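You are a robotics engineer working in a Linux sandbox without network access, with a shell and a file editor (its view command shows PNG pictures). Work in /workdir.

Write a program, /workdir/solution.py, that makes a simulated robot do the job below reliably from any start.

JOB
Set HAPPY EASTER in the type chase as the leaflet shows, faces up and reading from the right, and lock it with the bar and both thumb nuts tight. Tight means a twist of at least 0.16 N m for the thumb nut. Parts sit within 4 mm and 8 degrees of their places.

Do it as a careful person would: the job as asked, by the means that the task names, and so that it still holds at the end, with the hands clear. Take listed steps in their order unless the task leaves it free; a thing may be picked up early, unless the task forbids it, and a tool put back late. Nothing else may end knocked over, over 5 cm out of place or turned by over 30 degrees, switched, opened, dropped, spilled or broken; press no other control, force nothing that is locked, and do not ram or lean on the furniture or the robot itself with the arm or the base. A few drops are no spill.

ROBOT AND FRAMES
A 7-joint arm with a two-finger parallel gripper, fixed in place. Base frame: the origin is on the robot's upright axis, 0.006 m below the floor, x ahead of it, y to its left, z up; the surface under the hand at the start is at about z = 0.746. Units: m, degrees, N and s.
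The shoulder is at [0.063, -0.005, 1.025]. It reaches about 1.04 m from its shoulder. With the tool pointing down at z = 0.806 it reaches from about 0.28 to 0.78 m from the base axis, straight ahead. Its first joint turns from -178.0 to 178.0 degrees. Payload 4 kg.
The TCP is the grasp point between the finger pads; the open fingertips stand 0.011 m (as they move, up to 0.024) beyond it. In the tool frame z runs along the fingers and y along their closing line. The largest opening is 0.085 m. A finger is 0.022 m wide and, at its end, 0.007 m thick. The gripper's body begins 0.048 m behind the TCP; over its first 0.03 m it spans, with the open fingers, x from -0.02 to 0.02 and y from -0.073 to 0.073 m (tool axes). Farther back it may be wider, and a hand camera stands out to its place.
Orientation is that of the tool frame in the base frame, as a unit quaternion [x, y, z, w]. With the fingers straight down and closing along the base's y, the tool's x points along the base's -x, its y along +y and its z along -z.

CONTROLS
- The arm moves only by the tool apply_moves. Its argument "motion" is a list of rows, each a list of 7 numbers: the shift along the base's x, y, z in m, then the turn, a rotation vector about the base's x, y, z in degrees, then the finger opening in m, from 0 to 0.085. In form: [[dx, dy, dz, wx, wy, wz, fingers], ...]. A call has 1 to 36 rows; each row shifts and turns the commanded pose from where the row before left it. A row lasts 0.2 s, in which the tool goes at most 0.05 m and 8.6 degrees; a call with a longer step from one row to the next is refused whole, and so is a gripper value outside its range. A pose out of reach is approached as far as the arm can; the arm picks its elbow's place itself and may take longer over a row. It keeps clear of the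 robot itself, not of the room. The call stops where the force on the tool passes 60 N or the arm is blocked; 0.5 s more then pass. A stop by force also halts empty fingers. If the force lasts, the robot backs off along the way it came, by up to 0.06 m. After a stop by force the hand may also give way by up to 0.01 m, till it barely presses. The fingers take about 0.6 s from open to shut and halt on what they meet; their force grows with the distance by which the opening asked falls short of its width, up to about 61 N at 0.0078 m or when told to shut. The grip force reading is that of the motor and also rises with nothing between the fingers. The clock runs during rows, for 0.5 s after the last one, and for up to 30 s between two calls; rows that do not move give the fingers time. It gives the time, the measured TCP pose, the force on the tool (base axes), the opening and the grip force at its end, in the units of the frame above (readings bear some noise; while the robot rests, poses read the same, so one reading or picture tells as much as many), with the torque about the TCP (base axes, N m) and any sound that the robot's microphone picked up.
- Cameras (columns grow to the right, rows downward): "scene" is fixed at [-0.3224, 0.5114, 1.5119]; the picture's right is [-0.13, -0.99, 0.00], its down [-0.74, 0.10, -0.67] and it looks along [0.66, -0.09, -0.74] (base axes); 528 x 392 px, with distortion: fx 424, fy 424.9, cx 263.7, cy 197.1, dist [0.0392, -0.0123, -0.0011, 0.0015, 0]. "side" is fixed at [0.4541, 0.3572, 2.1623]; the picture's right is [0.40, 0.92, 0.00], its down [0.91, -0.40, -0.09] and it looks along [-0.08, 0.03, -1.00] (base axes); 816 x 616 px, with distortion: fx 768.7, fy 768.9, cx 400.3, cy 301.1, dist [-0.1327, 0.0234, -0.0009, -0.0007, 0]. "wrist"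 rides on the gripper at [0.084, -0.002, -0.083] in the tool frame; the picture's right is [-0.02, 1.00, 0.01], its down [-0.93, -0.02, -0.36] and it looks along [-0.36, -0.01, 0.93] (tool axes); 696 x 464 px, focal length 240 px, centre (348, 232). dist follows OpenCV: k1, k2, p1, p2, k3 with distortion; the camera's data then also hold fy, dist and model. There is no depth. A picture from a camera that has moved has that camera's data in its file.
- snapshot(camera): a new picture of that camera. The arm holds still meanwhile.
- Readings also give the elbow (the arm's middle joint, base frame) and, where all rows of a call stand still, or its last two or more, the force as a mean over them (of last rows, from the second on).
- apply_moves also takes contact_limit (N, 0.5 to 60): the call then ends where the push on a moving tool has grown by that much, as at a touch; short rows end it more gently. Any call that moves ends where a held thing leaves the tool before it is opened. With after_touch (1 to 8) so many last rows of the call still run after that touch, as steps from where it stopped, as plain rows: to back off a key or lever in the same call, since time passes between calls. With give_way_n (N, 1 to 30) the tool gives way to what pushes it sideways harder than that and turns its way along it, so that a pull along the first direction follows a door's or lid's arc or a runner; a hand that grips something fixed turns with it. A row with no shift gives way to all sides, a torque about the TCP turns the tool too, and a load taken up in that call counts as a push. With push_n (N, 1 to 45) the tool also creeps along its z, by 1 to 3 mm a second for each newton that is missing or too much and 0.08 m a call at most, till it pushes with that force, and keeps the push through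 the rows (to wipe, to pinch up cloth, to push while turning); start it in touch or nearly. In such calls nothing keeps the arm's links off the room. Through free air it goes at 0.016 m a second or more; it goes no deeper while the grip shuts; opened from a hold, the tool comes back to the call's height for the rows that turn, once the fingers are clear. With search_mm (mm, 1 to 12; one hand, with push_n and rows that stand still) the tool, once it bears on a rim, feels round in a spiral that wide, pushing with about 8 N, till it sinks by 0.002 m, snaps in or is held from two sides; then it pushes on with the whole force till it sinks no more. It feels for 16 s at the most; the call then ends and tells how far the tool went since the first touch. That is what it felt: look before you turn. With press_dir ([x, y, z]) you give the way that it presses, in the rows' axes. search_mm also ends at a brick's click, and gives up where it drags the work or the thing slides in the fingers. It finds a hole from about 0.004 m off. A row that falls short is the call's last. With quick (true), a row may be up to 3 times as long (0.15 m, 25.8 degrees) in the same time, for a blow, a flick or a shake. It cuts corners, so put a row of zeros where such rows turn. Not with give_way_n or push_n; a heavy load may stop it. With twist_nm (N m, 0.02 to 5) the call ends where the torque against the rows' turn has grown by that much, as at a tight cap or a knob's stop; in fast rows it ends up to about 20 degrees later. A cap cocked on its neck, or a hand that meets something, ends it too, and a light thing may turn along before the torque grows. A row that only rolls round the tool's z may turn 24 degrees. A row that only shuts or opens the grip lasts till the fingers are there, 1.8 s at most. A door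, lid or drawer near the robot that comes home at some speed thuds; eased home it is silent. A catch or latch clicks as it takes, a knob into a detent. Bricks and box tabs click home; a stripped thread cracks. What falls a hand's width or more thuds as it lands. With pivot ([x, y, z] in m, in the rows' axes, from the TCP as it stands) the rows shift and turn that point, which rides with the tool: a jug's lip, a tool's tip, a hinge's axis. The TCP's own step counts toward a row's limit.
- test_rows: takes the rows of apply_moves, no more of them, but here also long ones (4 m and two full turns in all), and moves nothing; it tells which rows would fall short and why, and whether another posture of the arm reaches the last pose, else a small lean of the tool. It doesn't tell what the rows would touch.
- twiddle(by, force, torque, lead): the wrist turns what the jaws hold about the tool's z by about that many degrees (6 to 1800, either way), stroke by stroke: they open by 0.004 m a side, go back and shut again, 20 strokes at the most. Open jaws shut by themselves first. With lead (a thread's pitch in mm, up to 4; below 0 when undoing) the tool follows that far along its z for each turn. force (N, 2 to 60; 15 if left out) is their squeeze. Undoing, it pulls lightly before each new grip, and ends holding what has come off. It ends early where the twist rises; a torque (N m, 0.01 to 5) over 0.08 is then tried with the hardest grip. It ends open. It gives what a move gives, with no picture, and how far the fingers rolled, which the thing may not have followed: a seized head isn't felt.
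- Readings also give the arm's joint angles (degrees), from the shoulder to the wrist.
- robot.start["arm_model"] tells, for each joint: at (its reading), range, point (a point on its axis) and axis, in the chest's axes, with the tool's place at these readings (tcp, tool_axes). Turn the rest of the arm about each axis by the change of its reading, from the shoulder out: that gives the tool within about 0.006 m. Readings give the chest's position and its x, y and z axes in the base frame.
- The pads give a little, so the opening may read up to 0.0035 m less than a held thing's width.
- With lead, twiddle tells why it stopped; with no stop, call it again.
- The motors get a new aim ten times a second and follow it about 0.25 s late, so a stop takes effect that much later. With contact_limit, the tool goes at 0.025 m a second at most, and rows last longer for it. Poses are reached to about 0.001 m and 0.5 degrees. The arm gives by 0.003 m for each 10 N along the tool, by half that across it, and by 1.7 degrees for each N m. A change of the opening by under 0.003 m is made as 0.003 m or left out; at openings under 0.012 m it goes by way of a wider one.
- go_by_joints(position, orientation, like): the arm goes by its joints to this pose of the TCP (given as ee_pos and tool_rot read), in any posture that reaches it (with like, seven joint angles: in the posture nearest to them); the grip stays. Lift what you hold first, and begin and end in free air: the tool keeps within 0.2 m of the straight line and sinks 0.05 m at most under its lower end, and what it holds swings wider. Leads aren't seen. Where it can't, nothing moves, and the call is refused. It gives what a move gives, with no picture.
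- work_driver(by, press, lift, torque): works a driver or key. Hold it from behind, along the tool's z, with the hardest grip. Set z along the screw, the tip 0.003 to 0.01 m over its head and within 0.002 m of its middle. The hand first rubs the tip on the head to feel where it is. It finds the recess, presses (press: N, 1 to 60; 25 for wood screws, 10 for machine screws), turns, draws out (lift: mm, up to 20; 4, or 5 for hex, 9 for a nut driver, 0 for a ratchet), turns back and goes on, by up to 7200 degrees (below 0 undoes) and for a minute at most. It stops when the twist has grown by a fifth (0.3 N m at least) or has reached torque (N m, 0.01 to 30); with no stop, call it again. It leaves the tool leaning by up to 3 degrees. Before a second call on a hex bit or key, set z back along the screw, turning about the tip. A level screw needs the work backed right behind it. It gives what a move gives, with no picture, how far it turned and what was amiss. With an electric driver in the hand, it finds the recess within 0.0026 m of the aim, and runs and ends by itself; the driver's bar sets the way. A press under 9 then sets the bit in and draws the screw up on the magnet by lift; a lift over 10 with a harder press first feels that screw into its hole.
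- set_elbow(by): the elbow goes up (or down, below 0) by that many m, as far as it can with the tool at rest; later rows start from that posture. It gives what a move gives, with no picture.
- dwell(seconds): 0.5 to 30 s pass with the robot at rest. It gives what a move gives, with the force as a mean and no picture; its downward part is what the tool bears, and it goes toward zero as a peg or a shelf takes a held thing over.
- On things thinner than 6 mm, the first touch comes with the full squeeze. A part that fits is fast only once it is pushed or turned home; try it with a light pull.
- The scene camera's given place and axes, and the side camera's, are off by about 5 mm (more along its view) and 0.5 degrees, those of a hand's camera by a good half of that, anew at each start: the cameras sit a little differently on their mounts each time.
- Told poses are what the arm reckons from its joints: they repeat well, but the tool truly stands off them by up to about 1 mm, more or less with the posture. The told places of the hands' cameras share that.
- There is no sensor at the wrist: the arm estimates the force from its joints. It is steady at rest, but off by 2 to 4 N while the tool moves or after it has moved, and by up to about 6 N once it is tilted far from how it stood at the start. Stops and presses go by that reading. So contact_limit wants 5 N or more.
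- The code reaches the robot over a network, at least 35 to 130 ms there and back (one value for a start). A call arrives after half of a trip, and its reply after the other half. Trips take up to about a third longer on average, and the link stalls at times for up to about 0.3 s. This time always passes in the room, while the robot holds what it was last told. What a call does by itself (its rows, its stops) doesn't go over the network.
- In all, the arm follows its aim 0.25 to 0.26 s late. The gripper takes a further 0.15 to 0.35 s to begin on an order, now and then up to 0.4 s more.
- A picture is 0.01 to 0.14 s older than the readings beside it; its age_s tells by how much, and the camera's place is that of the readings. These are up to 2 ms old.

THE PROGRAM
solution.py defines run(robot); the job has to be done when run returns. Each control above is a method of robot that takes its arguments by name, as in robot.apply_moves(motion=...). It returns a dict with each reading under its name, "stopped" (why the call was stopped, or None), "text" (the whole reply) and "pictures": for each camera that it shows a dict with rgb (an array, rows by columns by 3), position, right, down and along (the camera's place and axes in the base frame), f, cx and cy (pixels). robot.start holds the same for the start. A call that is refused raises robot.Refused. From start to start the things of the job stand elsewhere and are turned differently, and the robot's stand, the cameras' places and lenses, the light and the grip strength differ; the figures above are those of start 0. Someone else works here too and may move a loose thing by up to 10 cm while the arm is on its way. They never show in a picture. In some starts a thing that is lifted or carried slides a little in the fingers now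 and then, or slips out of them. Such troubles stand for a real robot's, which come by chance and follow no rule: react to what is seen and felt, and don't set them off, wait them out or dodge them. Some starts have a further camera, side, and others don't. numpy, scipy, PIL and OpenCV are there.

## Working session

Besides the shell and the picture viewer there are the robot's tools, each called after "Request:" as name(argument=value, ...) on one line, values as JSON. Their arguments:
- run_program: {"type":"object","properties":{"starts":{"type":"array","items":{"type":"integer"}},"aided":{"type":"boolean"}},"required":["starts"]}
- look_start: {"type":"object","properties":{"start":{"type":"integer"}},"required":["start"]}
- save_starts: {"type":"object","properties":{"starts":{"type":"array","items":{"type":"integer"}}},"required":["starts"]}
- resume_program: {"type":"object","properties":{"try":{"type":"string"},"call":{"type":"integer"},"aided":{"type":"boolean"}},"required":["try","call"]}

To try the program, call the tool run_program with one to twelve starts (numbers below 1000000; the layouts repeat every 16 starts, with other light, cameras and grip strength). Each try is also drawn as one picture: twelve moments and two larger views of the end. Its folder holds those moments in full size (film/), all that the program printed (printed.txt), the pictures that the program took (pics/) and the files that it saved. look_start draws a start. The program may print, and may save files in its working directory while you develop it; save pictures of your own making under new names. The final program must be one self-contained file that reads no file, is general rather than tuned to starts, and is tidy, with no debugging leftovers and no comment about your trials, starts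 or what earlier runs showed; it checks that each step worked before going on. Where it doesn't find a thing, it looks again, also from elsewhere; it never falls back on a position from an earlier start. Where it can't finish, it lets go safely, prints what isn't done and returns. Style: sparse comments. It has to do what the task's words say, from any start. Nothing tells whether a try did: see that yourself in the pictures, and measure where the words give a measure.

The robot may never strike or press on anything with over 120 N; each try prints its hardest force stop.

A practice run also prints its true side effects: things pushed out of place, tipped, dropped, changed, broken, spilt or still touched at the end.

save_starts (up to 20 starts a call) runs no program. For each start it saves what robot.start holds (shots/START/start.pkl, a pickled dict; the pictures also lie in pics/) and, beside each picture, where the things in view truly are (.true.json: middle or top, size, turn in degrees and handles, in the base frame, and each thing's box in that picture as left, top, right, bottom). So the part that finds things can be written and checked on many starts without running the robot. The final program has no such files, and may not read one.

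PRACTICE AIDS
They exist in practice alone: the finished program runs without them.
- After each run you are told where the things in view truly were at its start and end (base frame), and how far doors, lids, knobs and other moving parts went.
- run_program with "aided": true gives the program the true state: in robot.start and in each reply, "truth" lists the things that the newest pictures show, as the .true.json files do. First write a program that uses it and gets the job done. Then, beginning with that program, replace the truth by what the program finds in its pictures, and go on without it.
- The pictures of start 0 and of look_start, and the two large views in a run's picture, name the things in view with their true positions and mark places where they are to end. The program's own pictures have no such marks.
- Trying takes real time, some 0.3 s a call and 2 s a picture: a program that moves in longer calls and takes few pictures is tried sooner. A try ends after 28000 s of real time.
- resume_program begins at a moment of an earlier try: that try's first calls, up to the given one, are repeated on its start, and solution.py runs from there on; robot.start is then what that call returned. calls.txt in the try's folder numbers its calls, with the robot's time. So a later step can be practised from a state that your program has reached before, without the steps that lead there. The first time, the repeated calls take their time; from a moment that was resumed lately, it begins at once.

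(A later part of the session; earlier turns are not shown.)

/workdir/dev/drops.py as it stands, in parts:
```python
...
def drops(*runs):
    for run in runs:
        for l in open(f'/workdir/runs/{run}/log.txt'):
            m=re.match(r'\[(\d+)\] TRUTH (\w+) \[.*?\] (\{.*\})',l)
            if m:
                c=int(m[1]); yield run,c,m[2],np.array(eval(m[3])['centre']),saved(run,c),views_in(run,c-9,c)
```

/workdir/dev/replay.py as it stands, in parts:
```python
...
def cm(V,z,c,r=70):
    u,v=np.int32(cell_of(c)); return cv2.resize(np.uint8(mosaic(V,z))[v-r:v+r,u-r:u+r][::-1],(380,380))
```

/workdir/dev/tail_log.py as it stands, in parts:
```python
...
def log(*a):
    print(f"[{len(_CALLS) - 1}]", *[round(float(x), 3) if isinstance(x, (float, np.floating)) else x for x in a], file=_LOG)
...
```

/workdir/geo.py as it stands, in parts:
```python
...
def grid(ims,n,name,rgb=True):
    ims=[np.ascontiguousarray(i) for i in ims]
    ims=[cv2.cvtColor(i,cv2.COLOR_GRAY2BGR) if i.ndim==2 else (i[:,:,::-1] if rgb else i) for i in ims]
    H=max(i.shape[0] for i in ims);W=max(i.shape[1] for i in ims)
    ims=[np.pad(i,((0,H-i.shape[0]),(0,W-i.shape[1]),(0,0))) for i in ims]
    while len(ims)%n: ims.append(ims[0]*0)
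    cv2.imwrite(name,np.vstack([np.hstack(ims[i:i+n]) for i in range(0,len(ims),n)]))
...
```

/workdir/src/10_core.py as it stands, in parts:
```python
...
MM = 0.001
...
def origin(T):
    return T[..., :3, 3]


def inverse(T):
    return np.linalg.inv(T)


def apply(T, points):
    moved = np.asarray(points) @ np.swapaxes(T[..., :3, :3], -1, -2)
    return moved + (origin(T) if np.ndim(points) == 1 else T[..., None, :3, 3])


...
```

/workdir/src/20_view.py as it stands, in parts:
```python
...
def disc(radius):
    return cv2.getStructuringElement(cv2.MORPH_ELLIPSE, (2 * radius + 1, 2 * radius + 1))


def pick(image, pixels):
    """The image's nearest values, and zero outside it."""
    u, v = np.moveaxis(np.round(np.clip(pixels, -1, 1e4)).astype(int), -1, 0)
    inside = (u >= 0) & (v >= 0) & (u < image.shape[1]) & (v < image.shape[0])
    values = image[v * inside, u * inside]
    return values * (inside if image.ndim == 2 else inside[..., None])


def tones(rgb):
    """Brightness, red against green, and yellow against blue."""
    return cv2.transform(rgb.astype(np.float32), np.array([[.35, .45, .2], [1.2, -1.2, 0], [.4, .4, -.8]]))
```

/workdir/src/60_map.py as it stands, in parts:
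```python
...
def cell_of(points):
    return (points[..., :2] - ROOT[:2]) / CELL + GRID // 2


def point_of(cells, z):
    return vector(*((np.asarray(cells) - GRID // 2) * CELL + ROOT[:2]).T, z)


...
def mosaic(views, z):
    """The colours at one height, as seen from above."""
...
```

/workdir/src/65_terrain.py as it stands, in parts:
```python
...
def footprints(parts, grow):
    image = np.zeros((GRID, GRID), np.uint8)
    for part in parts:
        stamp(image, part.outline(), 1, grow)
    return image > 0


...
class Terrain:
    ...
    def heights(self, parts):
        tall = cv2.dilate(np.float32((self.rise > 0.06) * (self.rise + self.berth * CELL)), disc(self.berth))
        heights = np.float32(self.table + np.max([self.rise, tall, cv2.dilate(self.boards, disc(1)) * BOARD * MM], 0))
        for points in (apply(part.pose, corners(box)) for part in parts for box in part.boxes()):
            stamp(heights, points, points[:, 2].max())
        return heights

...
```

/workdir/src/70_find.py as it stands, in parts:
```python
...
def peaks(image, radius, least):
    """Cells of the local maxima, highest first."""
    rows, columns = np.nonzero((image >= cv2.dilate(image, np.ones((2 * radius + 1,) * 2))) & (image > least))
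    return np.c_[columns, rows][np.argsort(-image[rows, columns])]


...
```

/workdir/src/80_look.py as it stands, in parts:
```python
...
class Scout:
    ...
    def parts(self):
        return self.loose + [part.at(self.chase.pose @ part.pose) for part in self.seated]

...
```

```bash
cd /workdir && cat src/60_map.py src/65_terrain.py src/85_plan.py src/88_nut.py
```

```text
# ---------------------------------------------------------------- maps of the table, on a grid about the shoulder

CELL, GRID = 2 * MM, 1101


def cell_of(points):
    return (points[..., :2] - ROOT[:2]) / CELL + GRID // 2


def point_of(cells, z):
    return vector(*((np.asarray(cells) - GRID // 2) * CELL + ROOT[:2]).T, z)


def level(z):
    return shift(*ROOT[:2], z)


def overlaid(view, other, image, z):
    """An image from another view, as this one would see it if it all lay at one height."""
    return warped(image, other.homography(level(z)) @ inverse(view.homography(level(z))), view.free.shape)


def matched_heights(view, others):
    """For each pixel the height at which the other views match it, and infinity where they don't."""
    def mean(image):
        return cv2.blur(image, (5, 5))

    grey, *greys = (np.ascontiguousarray(tones(v.rgb)[..., 0]) for v in [view, *others])
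    masks = [cv2.erode(other.free, disc(3), borderValue=0) for other in others]
    middle = mean(grey)
    variance = mean(grey * grey) - middle ** 2 + 8
    levels = view.eye[2] - 1 / np.arange(0.8, 7.5, 0.07)
    scores = []
    for z in levels:
        total, count = 0, 0
        for other, image, mask in zip(others, greys, masks):
            image, seen = overlaid(view, other, image, z), overlaid(view, other, mask, z)
            centre = mean(image)
            likeness = (mean(grey * image) - middle * centre) / np.sqrt(variance * (mean(image * image) - centre ** 2 + 8))
            total, count = total + np.maximum(likeness, 0.2) * seen, count + seen
        scores.append(cv2.blur(total / np.maximum(count, 2), (3, 3)))
    scores = np.array(scores)
    best = np.clip(scores.argmax(0), 1, len(levels) - 2)
    below, peak, above = (np.take_along_axis(scores, best[None] + i, 0)[0] for i in (-1, 0, 1))
    best = best + np.clip((above - below) / np.maximum(4 * peak - 2 * below - 2 * above, 1e-6), -1, 1)
    return np.float32(np.where((peak > 0.66) & (view.free > 0), np.interp(best, np.arange(len(levels)), levels), np.inf))


def looks_flat(view, others, z):
    own, agree, count = tones(view.rgb), 0, 0
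    for other in others:
        seen = overlaid(view, other, other.free, z).astype(int)
        difference = np.linalg.norm(own - tones(overlaid(view, other, other.rgb, z)), axis=2)
        agree, count = agree + seen * (cv2.blur(difference, (3, 3)) < 8 + 0.12 * own[..., 0]), count + seen
    return (agree >= 2) & (agree >= 0.6 * count)


def measure_depths(views):
    """The table's height, and for each halved view the height of what each pixel shows."""
    views = [view.halved for view in views]
    nearby = [sorted(views, key=lambda other: distance(view.pose, other.pose))[1:] for view in views]
    matched = [matched_heights(view, others[:4]) for view, others in zip(views, nearby)]
    counts, edges = np.histogram(matched, np.arange(0.6, 0.9, MM))
    table = edges[np.argmax(ndimage.gaussian_filter1d(counts * 1.0, 3))]
    return table, [np.float32(np.where(np.isinf(z) & looks_flat(view, others[:10], table), table, z))
                   for view, others, z in zip(views, nearby, matched)]


def measure_clutter(views):
    """The table's height, and a map of how far things rise over it."""
    table, depths = measure_depths(views)
    size = GRID // 3
    rise, standing = np.zeros((size, size), np.float32), None
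    for height in np.arange(0.03, 0.34, 0.008):
        seen, passed, hits, blocked = np.zeros((4, size, size), int)
        for view, depth in zip((view.halved for view in views), depths):
            z = view.rectified(np.where(view.free, depth + 1, 0), level(table + height), size, 3 * CELL, cv2.INTER_NEAREST)
            seen += z > 0
            passed += (z > 0) & (z - 1 < table + height - 0.012)
            hits += abs(z - 1 - table - height) < 0.007
            blocked += np.isfinite(z) & (z - 1 > table + height - 0.012)
        if standing is None:
            standing = (seen >= 3) & (cv2.blur(blocked / (seen + 0.1), (5, 5)) > 0.13)
        standing &= passed <= 0.12 * seen
        rise[standing | ((hits >= 3) & (hits > passed))] = height
    return table, cv2.resize(rise, (GRID, GRID), interpolation=cv2.INTER_NEAREST)


def mosaic(views, z):
    """The colours at one height, as seen from above."""
    total = 0
    for view in views:
        steep = -unit(view.rays(np.moveaxis(np.indices(view.free.shape)[::-1], 0, 2)))[..., 2]
        weight = cv2.erode(view.free, disc(6)) * np.maximum(steep - 0.45, 0) ** 2
        total += view.rectified(np.float32(np.dstack([view.rgb * weight[..., None], weight])), level(z), GRID, CELL)
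    return total[..., :3] / (total[..., 3:] + 1e-6)


def stamp(image, points, value, grow=0):
    """Raise a map to a value under the outline of some points, grown by some cells."""
    hull = cv2.convexHull(np.int32(np.round(np.clip(cell_of(points), 0, GRID - 1))))
    (x0, y0), (x1, y1) = np.maximum(hull.min(0)[0] - grow, 0), hull.max(0)[0] + grow + 1
    patch = image[y0:y1, x0:x1]
    mask = cv2.dilate(cv2.fillConvexPoly(np.zeros(patch.shape, np.uint8), np.int32(hull - (x0, y0)), 1), disc(grow)) > 0
    patch[mask] = np.maximum(patch[mask], value)
    return image


def footprints(parts, grow):
    image = np.zeros((GRID, GRID), np.uint8)
    for part in parts:
        stamp(image, part.outline(), 1, grow)
    return image > 0


def range_from(point):
    return np.linalg.norm(np.moveaxis(np.indices((GRID, GRID))[::-1], 0, 2) - cell_of(point), axis=2) * CELL


def clearance(heights, poses, points):
    """For each pose, how far some points that ride with it stay above a map."""
    gaps = [np.zeros(0)]
    for first in range(0, len(poses), 200):
        moved = apply(np.asarray(poses[first:first + 200]), points)
        gaps.append(np.min(moved[..., 2] - pick(heights, cell_of(moved)), 1))
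    return np.concatenate(gaps)


def route(start, goal, heights, points):
    """Hand poses from one stance to another: as low and direct as keeps some points of the hand above a map."""
    plans = []
    for lift, radius, early, slanting in itertools.product((0, 0.006, 0.014, 0.025, 0.045, 0.08, 0.13, 0.2, 0.3),
                                                           (None, 0.62, 0.54, 0.46, 0.38, 0.32), (None, True, False), (False, True)):
        stops = np.array([start, start, start, start, goal, goal, goal, goal])
        stops[1:-1, 2] = max(start[2], goal[2]) + lift
        if slanting:
            stops[[1, -2], 2] = stops[[0, -1], 2] + min(lift, 0.02)
        if radius:
            stops[2:-2, 1] = radius
        if early is not None:
            stops[3:5, 3:] = (goal if early else start)[3:]
        plans.append((effort(stops[:-1], stops[1:]).sum() + 150 * lift, stops))
    for _, stops in sorted(plans, key=lambda plan: plan[0]):
        legs = [np.linspace(a, b, 2 + int(effort(a, b)))[1:] for a, b in zip(stops[1:-2], stops[2:-1]) if np.any(a != b)]
        way = np.vstack([stops[1], *legs])
        poses, begun = from_stance(np.vstack([way, (way[1:] + way[:-1]) / 2])), int(way[0, 2] == start[2])
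        stretch, swivel, bend, _ = posture(poses[begun:])
        if (np.all((stretch > 0.252) & (stretch < 0.728) & (bend < 114) & (swivel < 100))
                and clearance(heights, poses, points[::7]).min() > 0 and clearance(heights, poses, points).min() > 0):
            return from_stance(np.vstack([way[begun:], goal]))
    raise NoRoom("there is no clear way for the hand")


BERTH = 6  # cells kept free round tall things


class Terrain:
    """The table with its mat and boards, and whatever else stands on it."""

    def __init__(self, table, rise):
        self.table, self.rise, self.berth = table, rise, BERTH
        self.mat, self.boards = np.zeros((2, GRID, GRID), np.uint8)

    def map_ground(self, colours, chase, parts):
        near, shades = range_from(chase.centre), tones(100 * np.log(colours + 40))
        beside = footprints([chase], 25) & ~footprints([chase], 10)
        mat = np.linalg.norm((shades - np.median(shades[beside], 0)) * [0.3, 1, 1], axis=2) < 16
        self.mat = cv2.medianBlur(np.uint8(mat & (near < 0.33)), 7)
        warmth = colours[..., 0] - colours[..., 2] + 0.3 * colours[..., 1]
        plain, wood = np.percentile(warmth[(near < 0.42) & (self.mat == 0) & (self.rise < 0.03)], [15, 85])
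        boards = np.uint8((warmth > (plain + wood) / 2) & ~footprints([chase, *parts], 2))
        closed = cv2.morphologyEx(cv2.morphologyEx(boards, cv2.MORPH_OPEN, disc(3)), cv2.MORPH_CLOSE, disc(10))
        self.boards = closed & cv2.dilate(cv2.erode(closed, disc(12)), disc(18))

    def bears(self, part):
        return -2.5 * MM < apply(part.pose, part.rim())[:, 2].min() - self.table < 0.033

    def account_for(self, part):
        self.rise[footprints([part], 12) & (self.rise < 0.06)] = 0

    def heights(self, parts):
        tall = cv2.dilate(np.float32((self.rise > 0.06) * (self.rise + self.berth * CELL)), disc(self.berth))
        heights = np.float32(self.table + np.max([self.rise, tall, cv2.dilate(self.boards, disc(1)) * BOARD * MM], 0))
        for points in (apply(part.pose, corners(box)) for part in parts for box in part.boxes()):
            stamp(heights, points, points[:, 2].max())
        return heights

    def free_places(self, parts):
        """Points on the mat, and how much room there is round each."""
        room = cv2.distanceTransform(self.mat * (~footprints(parts, 2) & (self.rise < 0.03)), cv2.DIST_L2, 3) * CELL
        room[abs(range_from(ROOT) - 0.49) > 0.15] = 0
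        cells, rooms = [], []
        while room.max() > 0.02 and len(cells) < 12:
            cells.append(np.int32(np.unravel_index(room.argmax(), room.shape)[::-1]))
            rooms.append(room.max())
            cv2.circle(room, cells[-1], 20, 0, -1)
        if not cells:
            raise Mishap("there is no free place on the mat")
        return point_of(cells, self.table), np.array(rooms)


# ---------------------------------------------------------------- choosing grips: hand poses in a part's frame

Grip = collections.namedtuple("Grip", "cost pose width room")
SQUEEZE = 9 * MM


def fingertips_at(frames, width):
    return frames @ DOWN @ shift(0, 0, -fingertip(width))


def lean(poses):
    return angle_between(poses[..., :3, 2], -Z)


def all_grips(part):
    """Ways to hold a part, in groups that share a width, rated by how much of the pads bears on it and where."""
    body, sides = part.box.copy(), [*turn(Z, range(0, 360, 90)), *turn(X, (90, -90))]
    if part.kind == "nut":
        body[0, 2], sides = NUT_NECK * MM * part.scale, turn(Z, bearing(part.pose[2]) + np.arange(0, 360, 45))
    pad = lattice(around(10, 2), [0], np.arange(1, 24, 2)) * MM
    angle, u, v = lattice(np.arange(-180, 180, 7.5), around(0.75, 0.25), around(0.8, 0.2)).T
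    for side in sides:
        size = np.ptp(body, axis=0) if part.kind == "nut" else abs(np.ptp(body, axis=0) @ side[:3, :3])
        if size[1] > 0.06:
            continue
        tips = shift(u * size[0] / 2, 0, v * size[2] / 2) @ turn(Y, angle)
        poses = fingertips_at(shift(body.mean(0)) @ side @ tips, size[1])
        near = lean(part.pose @ poses) < 64
        points = apply(tips[near], pad)
        bears = np.all(abs(points) < size / [7 if part.kind == "nut" else 2, 2, 2], 2)
        area = bears.sum(1) + 0.01
        off_centre = np.linalg.norm(np.sum(points * bears[..., None], 1), axis=1) / area
        costs = 8 * np.log(100 / area) + 0.3 * off_centre / MM
        yield [Grip(cost, pose, size[1], 0) for cost, pose in zip(costs[area > 9], poses[near][area > 9])]


def usable(poses, heights, opening):
    fit = reachable(poses) & reachable(raised(poses, 0.035))
    fit[fit] = clearance(heights, poses[fit], hand_points(opening)) > 1.5 * MM
    return fit


def grips_at(pose, grips, heights, stance=None):
    """Those of some equally wide grips that have room at a part's pose, the handiest first."""
    if not grips:
        return []
    hands = pose @ np.array([grip.pose for grip in grips])
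    costs = lean(hands) / 5 + 40 * abs(hands[:, 2, 1]) + 150 * np.maximum(posture(hands)[0] - 0.68, 0)
    if stance is not None:
        costs += 0.2 * effort(stance, to_stance(hands))
    narrow, wide = (usable(hands, heights, grips[0].width + room) for room in (7 * MM, 14 * MM))
    found = [grip._replace(cost=grip.cost + costs[i] + 5 * (not wide[i]), room=(14 if wide[i] else 7) * MM)
             for i, grip in enumerate(grips) if narrow[i]]
    return sorted(found, key=lambda grip: grip.cost)


def block_grips(block):
    """From front and back, above the bar, with the pads clear of the neighbour on the right."""
    return [Grip(abs(tilt) * 2 + back, fingertips_at(
        shift(block.size[0] / 2 - PAD - (1.5 + back + abs(tilt) / 8) * MM, 0, (BAR_TOP * block.scale + 2.5 + abs(tilt) / 10) * MM)
        @ turn(Y, tilt) @ turn(Z, side), block.size[1]), block.size[1], 0) for tilt, back, side in lattice((0, 8, -8), (0, 3), (0, 180))]


def stroke_for(nut, heights):
    """The grip on a seated nut from which the hand can turn it farthest clockwise, and how far that is."""
    options = []
    for tilt in (0, 6, -6, 12, -12):
        yaws = bearing(nut.centre - ROOT) - bearing(nut.pose[:3, 0]) - around(156, 12)
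        grips = fingertips_at(shift(0, 0, (NUT_NECK * nut.scale + 0.5) * MM) @ turn(Z, yaws) @ turn(Y, tilt), nut.size[1])
        runs = ndimage.find_objects(ndimage.label(usable(nut.pose @ grips, heights, nut.size[1] + SQUEEZE))[0])
        options += [(12 * (run.stop - run.start - 1), abs(tilt), grips[run.start]) for run, in runs]
    sweep, _, pose = max(options or [(0, 0, None)], key=lambda option: option[0] / (3 + option[1]))
    if sweep < 36:
        raise NoRoom("there is no room to turn the nut")
    return Grip(0, pose, nut.size[1], 0), sweep


def seating_grips(part, heights):
    """Grips with which a part can be put where it is."""
    if part.kind == "nut":
        return [stroke_for(part, heights)[0]]
    if part.kind in FACES:
        return grips_at(part.pose, block_grips(part), heights)
    across = [grip for grips in all_grips(part) for grip in grips if abs(grip.pose[1, 1]) > 0.9]
    return grips_at(part.pose, across, heights)[:400]


def same_ways(kind):
    """The turns that leave a part looking the same."""
    return range(0, 360, 15) if kind == "nut" else (0, 180) if kind in ("bar", "H", "daisy") else (0,)


def plan_rest(part, grips, onward, heights, places, rooms):
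    """One of some grips and a hand pose that sets the part on the mat, as far upright as one move gets it."""
    tipping = fingertips_at(shift(part.box.mean(0)) @ turn(Z, np.repeat(range(0, 360, 90), 2)) @ turn(Y, [32, -32] * 4), 0.024)
    spots = (shift(places)[:, None] @ turn(Z, range(0, 360, 20))).reshape(-1, 4, 4)
    crowding = np.repeat(0.3 / rooms + 20 * abs(np.linalg.norm(places[:, :2] - ROOT[:2], axis=1) - 0.5), 18)

    @functools.lru_cache(None)
    def resting(*up):
        rest = turning(np.array(up), Z) @ shift(-part.box.mean(0))
        rest = raised(rest, -apply(rest, part.rim())[:, 2].min())
        later = np.array([grip.pose for grip in onward[:4]]) if up[2] > 0.5 and onward else tipping
        stuck = ~usable((spots[:, None] @ rest @ later).reshape(-1, 4, 4), heights, 0.04).reshape(len(spots), -1).any(1)
        return rest, crowding + 25 * stuck + 45 * (1 - up[2])

    options = []
    for grip, quarter, short in itertools.product(grips, range(0, 360, 90), (0, 9, -9, 18, -18)):
        axis = grip.pose[:3, 1] * [1, 1, 0] if part.kind == "nut" else np.round(grip.pose[:3, 1])
        rest, costs = resting(*np.round(apply(turn(unit(axis), quarter), X if axis[2] else Z), 4))
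        release = rest @ about(part.box.mean(0), turn(axis, short))
        release = raised(release, 0.5 * MM - apply(release, part.rim())[:, 2].min()) @ grip.pose
        if lean(release) < 64 and apply(release, hand_points(0.032))[:, 2].min() > 1.5 * MM:
            options.append((costs + grip.cost + lean(release) / 5 + abs(short) / 2 + 1e4 * ~reachable(spots @ release), grip, release))
    costs = np.reshape([option[0] for option in options], (-1, len(spots)))
    for option, spot in zip(*np.unravel_index(np.argsort(costs, axis=None)[:4000], costs.shape)):
        _, grip, release = options[option]
        hand = spots[spot:spot + 1] @ release
        load = apply(inverse(grip.pose), surface(part.box, 6 * MM))
        if usable(hand, heights, grip.width + 14 * MM)[0] and clearance(heights, hand, load)[0] > -6 * MM:
            return grip, hand[0]
    raise NoRoom("there is no way to take it and set it down")


# ---------------------------------------------------------------- the nuts

PITCH = 1 * MM
TIGHT = {4: 0.32, 8: 0.26, 30: 0.2}  # mean twist in N m over so many readings; single ones are rough


class Tightening:
    """Runs a held nut down its stud, stroke by stroke, pressing on it so that the chase stays put."""

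    def __init__(self, job, seat):
        self.job, self.arm, self.seat = job, job.arm, seat
        self.grip, self.sweep = stroke_for(self.nut(), job.surroundings())
        self.left, self.total, self.dragged, self.depth = self.sweep, 0, 0, 3 * MM
        self.height, self.idle = self.look(), [self.arm.twist]

    def nut(self):
        return self.seat.at(self.job.chase.pose @ self.seat.pose)

    def about_stud(self, angles):
        return about(origin(self.nut().pose), turn(Z, -angles))

    def look(self):
        """Follow the chase, which may turn along; returns how high the nut stands over the bar."""
        view, chase = self.arm.look(), self.job.chase
        offsets = lattice(around(1, 1), around(1, 1), [0]) * MM
        guesses = [Part("forme", pose, chase.scale).slid([view], offsets) for pose in self.about_stud(np.arange(40)) @ chase.pose]
        seen = best_of(guess.fitted([view], [1, 1, 0, 0, 0, 0.7], (4, 3, 2, 1.5), [self.nut()])
                       for guess in [guesses[0], *best_of(guesses, 2)])[0]
        if seen.share > 0.45:
            self.dragged += wrap(bearing(chase.pose[:3, 0]) - bearing(seen.pose[:3, 0]))
            self.job.chase = chase.at(seen.pose)
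        nut = self.nut().slid([view], np.outer(np.arange(-1, 12, 0.5) * MM, Z)).fitted([view], [0.1, 0.1, 2, 0, 0, 0], (3, 2, 1.5))
        return origin(nut.pose)[2] - origin(self.nut().pose)[2]

    def twist(self):
        """The twist beyond what is read while the nut runs free."""
        return self.arm.twist - np.median(self.idle)

    def press(self, depth):
        self.arm.follow([raised(self.arm.aim, -depth)])

    def regrip(self):
        arm = self.arm
        arm.fingers(self.grip.width + SQUEEZE)
        hand = raised(self.nut().pose, max(self.height, 0)) @ self.grip.pose
        back = to_stance(hand)[3] - arm.stance[3]
        arm.go(self.about_stud(np.linspace(back, 0, 2 + int(abs(back) / 8))) @ hand)
        self.height, self.left = self.look(), self.sweep
        self.idle.append(arm.twist)
        arm.fingers(self.grip.width - SQUEEZE)
        if not arm.grips():
            raise Mishap("the fingers lost it")
        self.press(self.depth)

    def screw(self, angle, step, **options):
        """Turn clockwise by up to an angle, following the thread; returns whether the hand was stopped."""
        if self.total > 11 * 360:
            raise Mishap("it does not get tight")
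        if self.left < step:
            self.regrip()
        arm, angles = self.arm, np.arange(step, min(angle, self.left) + 0.01, step)
        start = arm.stance[3]
        stopped = arm.follow(raised(self.about_stud(angles) @ arm.aim, -PITCH * angles / 360), rest=1, **options)
        done = max(start - arm.stance[3], step) if stopped else angles[-1]
        self.left, self.total, self.height = self.left - done, self.total + done, self.height - PITCH * done / 360
        if stopped:
            self.press(self.depth)
        return bool(stopped)

    def is_tight(self):
        """Turn on in small steps while the nut resists, till it resists enough or takes even the hard-pressed chase along."""
        twists = []
        while len(twists) < 6 or np.mean(twists[-6:]) > 0.07 or self.dragged > 1.5:
            for _ in range(2):
                self.screw(2, 2)
                twists.append(self.twist())
            self.look()
            if any(sum(twists[-count:]) > count * least for count, least in TIGHT.items()):
                return True
            if self.dragged > 3:
                if self.depth > 7 * MM:
                    return True
                self.press(3 * MM)
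                self.depth, self.dragged = self.depth + 3 * MM, 0
            self.dragged *= 0.8
        return False

    def run(self):
        self.press(self.depth)
        while True:
            free = (self.height - 1.1 * MM) / PITCH * 360
            stopped = self.screw(free, 6, twist_nm=0.35) if free > 24 else self.screw(12, 4, twist_nm=0.28)
            self.look()
            if self.dragged > 2 or self.height < 2 * MM and (stopped or self.twist() > 0.17):
                if self.is_tight():
                    break
            else:
                self.idle.append(self.arm.twist)
                self.dragged = 0
        if self.look() > 2 * MM:
            raise Mishap("it jams on the stud")
```

```bash
cd /workdir && cat dev/drops.py dev/tail_chaos.py dev/ch.sh dev/tail_log.py dev/tail_job.py; cat /tmp/t.py
```

```text
from dev.replay import *
import re
def drops(*runs):
    for run in runs:
        for l in open(f'/workdir/runs/{run}/log.txt'):
            m=re.match(r'\[(\d+)\] TRUTH (\w+) \[.*?\] (\{.*\})',l)
            if m:
                c=int(m[1]); yield run,c,m[2],np.array(eval(m[3])['centre']),saved(run,c),views_in(run,c-9,c)

_rng, _DROPPED, _NOW = np.random.default_rng(), [], {}
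def _truth_of(kind):
    name = {"bar": "lock bar", "daisy": "daisy", "egg": "egg", "nut": "nut"}.get(kind, "letter %s " % kind.lower())
    seen = [c[2]["truth"] for c in _CALLS if c[0] == "snapshot" and c[2].get("truth")][-3:]
    return [t for T in seen for t in T if name in t["name"]]
def _put_in(self, seat, f=Compositor.put_in):
    if seat not in _DROPPED:
        _DROPPED.append(seat); arm = self.arm
        goal = self.chase.pose @ seat.pose
        spot = apply(self.chase.pose, _rng.uniform(-1, 1, 3) * [0.1, 0.05, 0])
        if _rng.random() < 0.85: goal = shift((spot - origin(goal)) * [1, 1, 0] * _rng.uniform(0.1, 1) * (0.5 if seat.kind == "bar" else 1)) @ goal
        poses = route(arm.stance, to_stance(self.above(goal @ inverse(self.held.pose))), self.airspace(), self.hand_and_load())
        poses = np.array([arm.aim, *(p for a, b in zip([arm.aim, *poses], poses) for p in straight(a, b))])
        rows = [s + [arm.opening] for s in np.c_[np.diff(origin(poses), axis=0), rotation_vector(poses[:-1], poses[1:])].round(6).tolist()]
        for r in rows[-1:]: r[6] = arm.width + 0.012
        rows += [[0.0] * 6 + [rows[-1][6]]] * 3
        for part in (rows[:-30], rows[-30:]):
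            for i in range(0, len(part), 36): arm.note(arm.robot.apply_moves(motion=part[i:i + 36]), True)
        shut, arm.opening = arm.opening, rows[-1][6]
        arm.glide(raised(arm.aim, 0.02)); arm.fingers(shut)
        _NOW["kind"] = seat.kind; log("DROP", seat.kind)
        raise Mishap("dropped")
    if seat.kind == "nut" and sum(s.kind == "nut" for s in _DROPPED) == 2: raise SystemExit
    if seat.kind == "nut":
        _DROPPED.remove(seat); _DROPPED.append(seat.at(seat.pose)); return self.put_in(seat)
    f(self, seat)
def _search(self, views, centre, reach, f=Compositor.search):
    kind = _NOW.pop("kind", None)
    T = [t for t in _truth_of(kind) if all(np.linalg.norm(p.centre - t["centre"]) > 0.008 for p in self.parts())][:1] if kind else []
    for t in T: log("TRUTH", kind, np.round(apply(inverse(self.chase.pose), np.array(t["centre"])) / MM), t)
    f(self, views, centre, reach)
    if kind and self.missing()[kind]:
        log("NOTFOUND", kind)
        for t in T * (kind != "bar"): log("HINT", self.examine(np.array(t["centre"]) + _rng.normal(0, 0.002, 3)))
Compositor.put_in, Compositor.search = _put_in, _search
def _job(self, f=Compositor.do_job):
    with contextlib.suppress(SystemExit): f(self)
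Compositor.do_job = _job
#!/bin/bash
for d in /workdir/runs/$1_start${2:-*}; do echo "== $(basename $d) $(tail -1 $d/log.txt)"; grep -E 'TRUTH|NOTFOUND|HINT|!!|Trace|Error|in_place.*False|identify.*-> [a-zA-Z]+\(' $d/log.txt | awk '/TRUTH/{p=1} p' | grep -v -E 'dropped|no place to look|recover +it slipped' | sed -E "s/\{'name.*//; s/ yaw 0.0 tilt 0.0\) s0.00/)/; s/identify \[.*\] (True|False) -> //; s/\([-0-9. ]+ yaw [-0-9.]+/(/; s/  +/ /g" | cut -c1-120 | tr '\n' ' ' | sed -E 's/\[([0-9]+)\] TRUTH/\n[\1]/g'; echo; done


# ================= dev only: recording
import pickle as _pickle, time as _time, traceback as _tb
np.set_printoptions(precision=2, suppress=True, linewidth=200)
_LOG = open("log.txt", "w", buffering=1) if "_REPLAY" not in globals() else None
_CALLS = []
def log(*a):
    print(f"[{len(_CALLS) - 1}]", *[round(float(x), 3) if isinstance(x, (float, np.floating)) else x for x in a], file=_LOG)
def show(T):
    return "(%.1f %.1f %.1f yaw %.1f tilt %.1f)" % (*origin(T) / MM, bearing(T[:3, 0]), angle_between(T[:3, 2], Z))
class _Recorder:
    def __init__(self, robot):
        self._r, self.start, self.Refused = robot, robot.start, robot.Refused
        self._keep("start", {}, robot.start)
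    def _keep(self, name, kw, reply):
        r = dict(reply)
        r["pictures"] = {c: {k: v for k, v in p.items() if k != "rgb"} for c, p in (r.get("pictures") or {}).items()}
        _CALLS.append((name, kw, r))
        if r.get("stopped") or name not in ("apply_moves", "snapshot", "start") or any(w in r["text"] for w in ("sound", "heard", "reach", "short")):
            log("  ", name, [k for k in kw if k not in ("motion", "position", "like", "orientation")], str(r.get("stopped")).split(";")[0].replace("the force on the tool changed by as much as was asked", "touch").replace("stopped in ", "")[:150], r.get("force"), r.get("sound", ""))
    def __getattr__(self, name):
        def call(**kw):
            reply = getattr(self._r, name)(**kw)
            self._keep(name, kw, reply)
            return reply
        return call
def _recorded(body):
    def run(robot):
        t0 = _time.time()
        try:
            body(_Recorder(robot))
        except Exception:
            log(_tb.format_exc()); print("CRASH", _tb.format_exc()[-300:])
        finally:
            log("real", _time.time() - t0, "cpu", _time.process_time())
            if _LOG: _pickle.dump(_CALLS, open("calls.pkl", "wb"))
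    return run

def _fmt(x):
    if isinstance(x, Part): return "%s%s s%.2f" % (x.kind, show(x.pose), x.share)
    if isinstance(x, Grip): return "grip(c%.0f w%.0f r%.0f lean%.0f)" % (x.cost, x.width / MM, x.room / MM, lean(x.pose))
    if isinstance(x, np.ndarray): return str(np.int32(to_stance(x) * [1, 1000, 1000, 1, 1, 1])) if x.shape == (4, 4) else str(np.round(x / MM).astype(int)) if x.size == 3 else "."
    if isinstance(x, (float, np.floating)): return "%.4g" % x
    if isinstance(x, tuple): return "(" + ", ".join(map(_fmt, x)) + ")"
    return str(x) if isinstance(x, (str, int, bool, np.bool_, type(None))) else "."
def _trace(owner, name, after=None, before=False):
    f = globals()[name] if owner is None else getattr(owner, name)
    def g(*a, **k):
        args = " ".join(s for s in map(_fmt, a) if s != ".")
        if before: log(name, args, "t=%.0f" % [c[2]["time_s"] for c in _CALLS if "time_s" in c[2]][-1])
        try: r = f(*a, **k)
        except Mishap as e:
            if not getattr(e, "told", 0): log("!!", name, args, e); e.told = 1
            raise
        if not before: log(" ", name, args, "->", _fmt(r), after(r, *a) if after else "")
        return r
    if owner is None: globals()[name] = g
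    else: setattr(owner, name, g)
def _fa(part, views, spread, others, axes=np.eye(4), f=found_again):
    r = f(part, views, spread, others, axes)
    s = r or part.fitted(views, spread, (6, 4, 3, 2, 1.5), others, axes)
    L = [round(face_likeness(s, v), 2) for v in facing(views, s.centre, s.pose[:3, 2])[:1]] if s.kind in FACES else []
    log("    fit", part.kind, "ok" if r else "NO", "s%.2f" % s.share, *L, np.round(gap(inverse(axes) @ part.pose, inverse(axes) @ s.pose), 1))
    if _LOG: _FITS.append((len(_CALLS) - 1, [(p.kind, p.pose, p.scale) for p in [part, *others]], [v.call for v in views], spread, axes))
    return r
found_again, _FITS = _fa, []
def _look(self, f=Arm.look):
    v = f(self); v.call = len(_CALLS) - 1; return v
Arm.look = _look
for _n in ("install", "take", "set_down", "put_in", "inspect", "search", "overview", "find_chase_again"): _trace(Compositor, _n, before=True)
for _n in ("identify", "in_place"): _trace(Compositor, _n)
_trace(Compositor, "advance")
_trace(Compositor, "recover", lambda r, s: np.int32([c[2]["joint angles"] for c in _CALLS if "joint angles" in c[2]][-1]))
_trace(Compositor, "lower", lambda r, s, h, k: (origin(s.arm.pose) - origin(h)) / MM)
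_TW = []
def _screw(self, angle, step, f=Tightening.screw, **k):
    t = self.total; r = f(self, angle, step, **k)
    _TW.append("%d" % (self.arm.twist * 100) if step == 2 else "%d%s:%d(h%.1f)" % (self.total - t, "S" * r, self.arm.twist * 100, self.height / MM))
    if abs(self.dragged) > 1: _TW.append("D%.1f" % self.dragged)
    return r
def _trun(self, f=Tightening.run):
    try: f(self)
    finally: log("  NUT total", int(self.total), "sweep", self.sweep, "depth", self.depth / MM, "idle", np.median(self.idle), " ".join(_TW)); _TW.clear()
Tightening.screw, Tightening.run = _screw, _trun
def _sih(part, view, f=seen_in_hand):
    s = f(part, view)
    log("    held", part.kind, "s%.2f" % s.share, np.round(gap(inverse(view.hand) @ part.pose, inverse(view.hand) @ s.pose), 1), "w%.1f" % (view.opening / MM))
    if _LOG: _FITS.append((len(_CALLS) - 1, [(part.kind, part.pose, part.scale)], [view.call], [1, 0.4, 0.4, 0.2, 2, 0.6], view.hand))
    return s
seen_in_hand = _sih
_trace(Compositor, "calibrate", lambda r, s, v: (gap(np.eye(4), s.arm.correction), _fmt(s.chase), s.chase.scale))
_trace(Compositor, "take_stock", lambda r, s, *a: (dict(s.missing()), [p.kind for p in s.loose if p.kind not in NEEDED]))
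_STATES = []
def _saving(name):
    f = getattr(Compositor, name)
    def g(j, *a, **k):
        import zlib
        pl = lambda p: p and (p.kind, p.pose, p.scale)
        if _LOG: _STATES.append((len(_CALLS) - 1, zlib.compress(_pickle.dumps(dict(terrain=vars(j.terrain), chase=pl(j.chase), held=pl(j.held), loose=[*map(pl, j.loose)],
            seated=[*map(pl, j.seated)], azimuth=j.azimuth, arm={k: v for k, v in vars(j.arm).items() if k not in ("robot", "sample")})), 1)))
        return f(j, *a, **k)
    setattr(Compositor, name, g)
for _n in ("advance", "take_stock", "inspect", "put_in", "set_down"): _saving(_n)
def _quiet(name):
    f = getattr(Compositor, name)
    def g(*a, **k):
        try: return f(*a, **k)
        except Mishap as e:
            if not getattr(e, "told", 0): log("!!", name, _fmt(a[1]), e); e.told = 1
            raise
    setattr(Compositor, name, g)
_quiet("look_at")
def _init(self, *a, f=Compositor.__init__):
    global _JOB
    _JOB = self; f(self, *a)
Compositor.__init__ = _init
def _body(robot, f=run):
    try: f(robot)
    finally:
        if _LOG: _pickle.dump((_FITS, _JOB.arm.correction), open("fits.pkl", "wb")); _pickle.dump(_STATES, open("states.pkl", "wb"))
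run = _recorded(_body)
import sys; sys.path.insert(0,'/workdir')
from dev.drops import *
def yellow_things(views, chase, hidden):
    shades = tones(100 * np.log(mosaic(views, origin(chase.pose)[2] + 0.02) + 20))
    white = np.median(pick(shades, cell_of(apply(chase.pose, lattice((-105, -95, 95, 105), (-35, -27, 27, 35), [0]) * MM * chase.scale))), 0)
    _, red, yellow = np.moveaxis(shades - white, 2, 0)
    return cv2.GaussianBlur(np.float32(np.maximum(yellow - 1.3*abs(red - yellow / 4), 0) * ~hidden), (0, 0), 3)
ims=[]
for run,c,k,p,j,V in drops('023_start18','023_start21'):
    if k=='bar': continue
    hidden=footprints([q for q in j.parts() if q.kind!='bar'],1)|(cv2.dilate(j.terrain.boards,disc(4))>0)|~footprints([j.chase],40)
    s=yellow_things(V,j.chase,hidden); P=peaks(s,5,1)[:5]
    print(c,k,[(int(np.linalg.norm(point_of(q,0)[:2]-p[:2])/MM),int(pick(s,q))) for q in P])
    if c in(581,634,878):
        u,v=np.int32(cell_of(j.chase.centre)); ims+=[cv2.resize(cm(V,origin(j.chase.pose)[2]+.02,j.chase.centre,80),(200,200)),cv2.resize(np.dstack([np.uint8(np.clip(s*12,0,255))]*3)[v-80:v+80,u-80:u+80][::-1],(200,200))]
grid(ims,6,'v/a.jpg')
```

```bash
cd /workdir && cat dev/replay.py dev/util.py | cut -c1-220; cat > /tmp/t.py <<'E'
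import sys; sys.path.insert(0,'/workdir')
from dev.drops import *
def strays(views, chase, levels, known):
    shades = tones(100 * np.log(mosaic(views, origin(chase.pose)[2] + 0.014) + 20))
    near, usual = footprints([chase], 20), np.zeros_like(shades)
    for z in np.unique(levels[near]):
        usual[levels == z] = np.median(shades[near & (levels == z)], 0)
    beyond = shades - np.clip(shades, cv2.erode(usual, disc(3)), cv2.dilate(usual, disc(3)))
    odd = np.minimum(np.linalg.norm(beyond * [0.4, 1, 1], axis=2), 25)
    return cv2.GaussianBlur(odd * (near & ~known), (0, 0), 3), odd*near
ims=[]
for run,c,k,p,j,V in drops('023_start18','023_start21'):
    if k=='bar': continue
    known=footprints([q for q in j.parts() if q.kind!='bar'],2)
    s,o=strays(V,j.chase,j.terrain.heights([j.chase,*j.parts()]),known); P=peaks(s,5,1)[:5]
    print(c,k,[(int(np.linalg.norm(point_of(q,0)[:2]-p[:2])/MM),int(pick(s,q))) for q in P])
    if len(ims)<16 and c%3==0:
        u,v=np.int32(cell_of(j.chase.centre)); ims+=[cv2.resize(cm(V,origin(j.chase.pose)[2]+.014,j.chase.centre,80),(240,240)),cv2.resize(np.dstack([np.uint8(np.clip(o*10,0,255))]*3)[v-80:v+80,u-80:u+80][::-1],(240,240))]
grid(ims,4,'v/a.jpg')
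E
python3 /tmp/t.py
```

```text
"""state(run, call): the job as it stood when that call was about to be made (run's own solution replayed), rebuilt on current sources"""
from dev.util import *
import dev.util as U, io, contextlib as cl
class Stop(BaseException): pass
def _plain(p): return p and (p.kind,p.pose,p.scale)
def replay(run,calls):
    C,pic=record(run); G={'_REPLAY':1,'__name__':'sol'}; n=[0]
    class R:
        Refused=type('Refused',(Exception,),{})
        start=dict(C[0][2])
        def __getattr__(self,name):
            def call(**kw):
                n[0]+=1; i=n[0]
                if i in calls:
                    j=G['_JOB']; a=j.arm
                    pickle.dump(dict(terrain=vars(j.terrain),chase=_plain(j.chase),held=_plain(j.held),loose=[*map(_plain,j.loose)],seated=[*map(_plain,j.seated)],azimuth=j.azimuth,
                        arm={k:v for k,v in vars(a).items() if k not in('robot','sample')}),open(f'/tmp/state_{run}_{i}.pkl','wb'))
                    if i==max(calls): raise Stop
                assert C[i][0]==name,(i,name)
                r=dict(C[i][2])
                if i in pic.files: r['pictures']={'wrist':pic(i)}
                return r
            return call
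    exec(compile(open(f'/workdir/runs/{run}/solution.py').read(),'sol','exec'),G)
    out=io.StringIO()
    with cl.suppress(Stop),cl.redirect_stdout(out): G['run'](R())
    if n[0]<max(calls): print(out.getvalue()[-800:])
def state(run,call,also=()):
    f=f'/tmp/state_{run}_{call}.pkl'
    if not os.path.exists(f): replay(run,[call,*also])
    return rebuilt(run,pickle.load(open(f,'rb')))
def rebuilt(run,s):
    C,pic=record(run)
    arm=Arm.__new__(Arm); vars(arm).update(s['arm']); arm.sample=view_at(C,pic,1)
    j=Compositor(arm,s['azimuth']); j.terrain=Terrain.__new__(Terrain); vars(j.terrain).update(s['terrain'])
    j.chase,j.held=Part(*s['chase']),s['held'] and Part(*s['held']); j.loose,j.seated=[Part(*p) for p in s['loose']],[Part(*p) for p in s['seated']]
    return j
def saved(run,call):
    """the last state saved by the dev tail at or before a call"""
    import zlib
    S=pickle.load(open(f'/workdir/runs/{run}/states.pkl','rb')); c,s=[x for x in S if x[0]<=call][-1]
    return rebuilt(run,pickle.loads(zlib.decompress(s)))
def hm(j,H,c,r=70):
    u,v=np.int32(cell_of(c)); im=cv2.applyColorMap(np.uint8(np.clip(np.sqrt(np.maximum(H-j.terrain.table,0)/.3),0,1)*255),cv2.COLORMAP_TURBO)[...,::-1]
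    return cv2.resize(im[v-r:v+r,u-r:u+r][::-1],(380,380),interpolation=cv2.INTER_NEAREST)
def cm(V,z,c,r=70):
    u,v=np.int32(cell_of(c)); return cv2.resize(np.uint8(mosaic(V,z))[v-r:v+r,u-r:u+r][::-1],(380,380))
import os
os.environ['OMP_NUM_THREADS']=os.environ['OPENBLAS_NUM_THREADS']='1'
import sys,glob,os,time,json,pickle; sys.path.insert(0,'/workdir')
for _f in sorted(glob.glob('/workdir/src/*.py')): exec(compile(open(_f).read(),_f,'exec'))
import geo
from geo import grid,zoom,loadpic,truth,start
np.set_printoptions(precision=4,suppress=True,linewidth=170)
def mount_of(s):
    st=start(s); H=shift(st['ee_pos']); H[:3,:3]=Rotation.from_quat(st['tool_rot']).as_matrix()
    return inverse(H)@View(st['pictures']['wrist']).told
def views_of(run,s):
    M=mount_of(s); out=[]
    for f in sorted(glob.glob(f'/workdir/runs/{run}_start{s}/pics/*wrist.png'))[1:]:
        p=loadpic(f); out.append(View(p,View(p).told@inverse(M)))
    return out
def true_pose(t):
    return shift(*t['centre'][:2],t['foot_top_z'][0])@turn(Z,t['yaw'])
def draw(view,items,k=1,im=None):
    im=cv2.resize(view.rgb,None,fx=k,fy=k,interpolation=cv2.INTER_CUBIC) if im is None else im
    for shape,pose in items:
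        P,_,_,dark=visible_edges(shape,apply(np.linalg.inv(pose),view.eye))
        for q,d in zip(view.project(apply(pose,P)),dark):
            if abs(q).max()<2000: cv2.circle(im,tuple(np.int32(((q+.5)*k-.5)*16)),12,(0,255,255) if d else (255,0,255),-1,cv2.LINE_AA,4)
    return im
def record(run):
    """calls of a run, and pic(i) -> picture dict of call i"""
    d=run if '/' in run else '/workdir/runs/'+run
    C=pickle.load(open(d+'/calls.pkl','rb'))
    F=sorted(glob.glob(d+'/pics/*wrist.png'),key=lambda f:int(os.path.basename(f).split('_')[0]))
    files=dict(zip([i for i,c in enumerate(C) if 'wrist' in c[2]['pictures']],F))
    def pic(i): return dict(C[i][2]['pictures']['wrist'],rgb=cv2.imread(files[i])[:,:,::-1].copy())
    pic.files=files
    return C,pic
def kind_of(n): return n.split()[1].upper() if "letter" in n else n.split()[0] if "ornament" in n else n.split()[1]
SURVEYS={7:'013',18:'014',21:'014',24:'014',25:'015',26:'015',28:'015',31:'015',16:'016',27:'016'}
def hand_of(c):
    H=shift(c['ee_pos']); H[:3,:3]=Rotation.from_quat(c['tool_rot']).as_matrix(); return H
def survey(s,corrected=True):
    """overview views, calibration views, close views, (table, rise)"""
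    r=f'{SURVEYS[s]}_start{s}'; C,pic=record(r)
    V=[view_at(C,pic,i) for i in sorted(pic.files)[2:]]
    f=f'/workdir/runs/{r}/clutter.pkl'
    if not os.path.exists(f): pickle.dump(measure_clutter(V[:22]),open(f,'wb'))
    if corrected:
        l=[l for l in open(f'/workdir/runs/{r}/log.txt') if ' cal ' in l][0]
        K=nudged(np.eye(4),np.array(l.split('[')[2].split(']')[0].split(),float))
        for v in V: v.correct(K)
    return V[:22],V[22:30],V[30:],pickle.load(open(f,'rb'))
def plan_view(im,s,k=.62):
    ch=[t for t in truth(s) if 'chase' in t['name']][0]
    M=cv2.getRotationMatrix2D((550,550),bearing(np.array(ch['centre'])-ROOT)-90,1)
    return cv2.resize(cv2.warpAffine(im,M,(GRID,GRID))[::-1][40:500,130:970],None,fx=k,fy=k,interpolation=cv2.INTER_AREA)
def view_at(C,pic,i,K=np.eye(4)):
    c=[c[2] for c in C[:i+1] if 'ee_pos' in c[2]][-1]
    return View(pic(i),hand_of(c),c['width'],K)
def overview_of(run):
    C,pic=record(run); V=[view_at(C,pic,i) for i in sorted(pic.files)[2:24]]
    f=f'/workdir/runs/{run}/clutter.pkl'
    if not os.path.exists(f): pickle.dump(measure_clutter(V),open(f,'wb'))
    return V,*pickle.load(open(f,'rb'))
def correction_of(run): return pickle.load(open(f'/workdir/runs/{run}/fits.pkl','rb'))[1]
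def crop(view,point,parts=(),r=.035,size=250):
    u,v=view.project(point); h=view.f*r/np.linalg.norm(point-view.eye)*1.15; k=size/2/h
    im=cv2.warpAffine(view.rgb,np.array([[k,0,size/2-k*u],[0,k,size/2-k*v]]),(size,size),flags=cv2.INTER_CUBIC)
    for p in parts:
        pose=p.pose@scaled(p.scale); P,_,_,dark=visible_edges(p.shape,apply(inverse(pose),view.eye))
        for q,d in zip((view.project(apply(pose,P))-[u,v])*k+size/2,dark):
            if abs(q).max()<2000: cv2.circle(im,tuple(np.int32(q*16)),12,(0,255,255) if d else (255,0,255),-1,cv2.LINE_AA,4)
    return im
def views_in(run,a,b):
    C,pic=record(run); K=correction_of(run); out=[]
    for i in sorted(pic.files):
        if a<=i<=b: out.append(view_at(C,pic,i,K)); out[-1].call=i
    return out
229 daisy [(6, 20), (87, 17), (69, 17), (211, 14), (41, 11)]
306 H [(4, 23), (79, 17), (70, 17), (194, 14), (52, 10)]
390 A [(4, 20), (66, 17), (184, 12), (101, 8), (78, 8)]
454 P [(155, 24), (2, 21), (70, 17), (66, 17), (168, 10)]
525 P [(164, 25), (165, 25), (164, 25), (165, 25), (164, 25)]
581 Y [(148, 24), (75, 17), (68, 17), (163, 12), (176, 11)]
634 daisy [(5, 19), (38, 17), (162, 11), (151, 10), (100, 10)]
333 daisy [(4, 20), (60, 17), (36, 17), (44, 11), (153, 8)]
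695 H [(82, 21), (4, 20), (51, 17), (27, 17), (73, 9)]
759 A [(10, 22), (66, 20), (134, 9), (89, 9), (121, 8)]
839 P [(41, 20), (74, 16), (3, 14), (34, 11), (158, 9)]
878 P [(7, 22), (59, 20), (65, 17), (207, 10), (56, 10)]
940 Y [(98, 21), (4, 17), (82, 17), (71, 9), (122, 8)]
```

View /workdir/v/a.jpg

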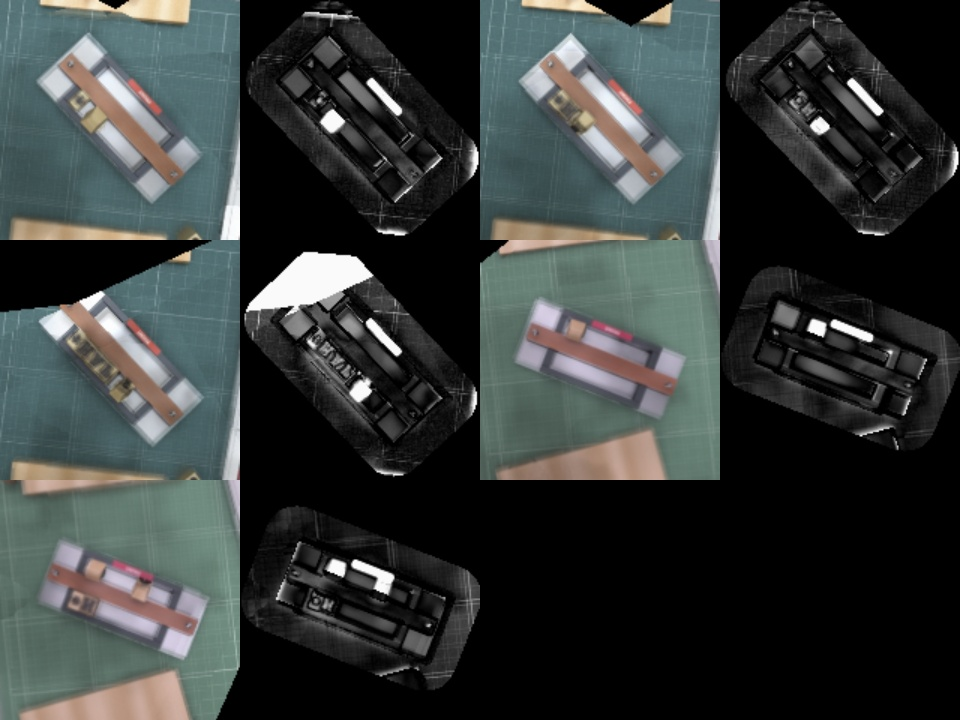

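```bash
cd /workdir && cat > /tmp/t.py <<'E'
import sys; sys.path.insert(0,'/workdir')
from dev.drops import *
def strays(views, chase, levels, known):
    colours = mosaic(views, origin(chase.pose)[2] + 0.016)
    shades, near = tones(100 * np.log(colours + 20)), footprints([chase], 16) & colours.any(2)
    usual = np.zeros_like(shades)
    for z in np.unique(levels[near]):
        usual[levels == z] = np.median(shades[near & (levels == z)], 0)
    beyond = shades - np.clip(shades, cv2.erode(usual, disc(3)), cv2.dilate(usual, disc(3)))
    odd = np.minimum(np.linalg.norm(beyond * [0.4, 1, 1], axis=2), 25)
    return cv2.GaussianBlur(cv2.morphologyEx(odd, cv2.MORPH_OPEN, disc(3)) * (near & ~known), (0, 0), 3), odd*near
ims=[]
for run,c,k,p,j,V in drops('023_start18','023_start21'):
    if k=='bar': continue
    known=footprints([q for q in j.parts() if q.kind!='bar'],1)
    s,o=strays(V,j.chase,j.terrain.heights([j.chase,*j.parts()]),known); P=peaks(s,5,1)[:5]
    print(c,k,np.round(apply(inverse(j.chase.pose),p)/MM),[(int(np.linalg.norm(point_of(q,0)[:2]-p[:2])/MM),int(pick(s,q))) for q in P])
    if c in (525,581,839,940):
        u,v=np.int32(cell_of(j.chase.centre)); ims+=[cv2.resize(cm(V,origin(j.chase.pose)[2]+.014,j.chase.centre,80),(240,240)),cv2.resize(np.dstack([np.uint8(np.clip(o*10,0,255))]*3)[v-80:v+80,u-80:u+80][::-1],(240,240))]
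grid(ims,4,'v/a.jpg')
E
python3 /tmp/t.py
```

```text
229 daisy [46. 21. 15.] [(6, 19), (89, 15), (41, 11), (67, 11), (66, 9)]
306 H [24. 28. 17.] [(4, 23), (79, 13), (52, 10), (68, 10), (89, 8)]
390 A [14. 25. 17.] [(4, 19), (66, 12), (95, 7), (80, 5), (39, 5)]
454 P [-7. 25. 16.] [(2, 20), (71, 12), (67, 11), (106, 8), (69, 5)]
525 P [-31.  27.  16.] [(2, 22), (73, 13), (122, 11), (86, 11), (126, 9)]
581 Y [-15.  28.  35.] [(77, 13), (68, 13), (104, 10), (119, 8), (72, 8)]
634 daisy [-18. -22.  13.] [(5, 18), (38, 12), (89, 8), (147, 8), (98, 8)]
333 daisy [ 45. -22.  12.] [(4, 19), (60, 15), (34, 12), (44, 11), (52, 8)]
695 H [-36. -22.  14.] [(82, 20), (4, 18), (51, 15), (28, 14), (73, 10)]
759 A [-21. -22.  14.] [(12, 22), (66, 19), (36, 14), (86, 9), (86, 6)]
839 P [72.  5. 22.] [(41, 19), (78, 12), (36, 11), (5, 10), (158, 7)]
878 P [ 62. -83.   3.] [(59, 20), (11, 17), (64, 14), (58, 9), (113, 8)]
940 Y [-38.  24.  15.] [(98, 19), (4, 16), (82, 14), (71, 9), (132, 7)]
```

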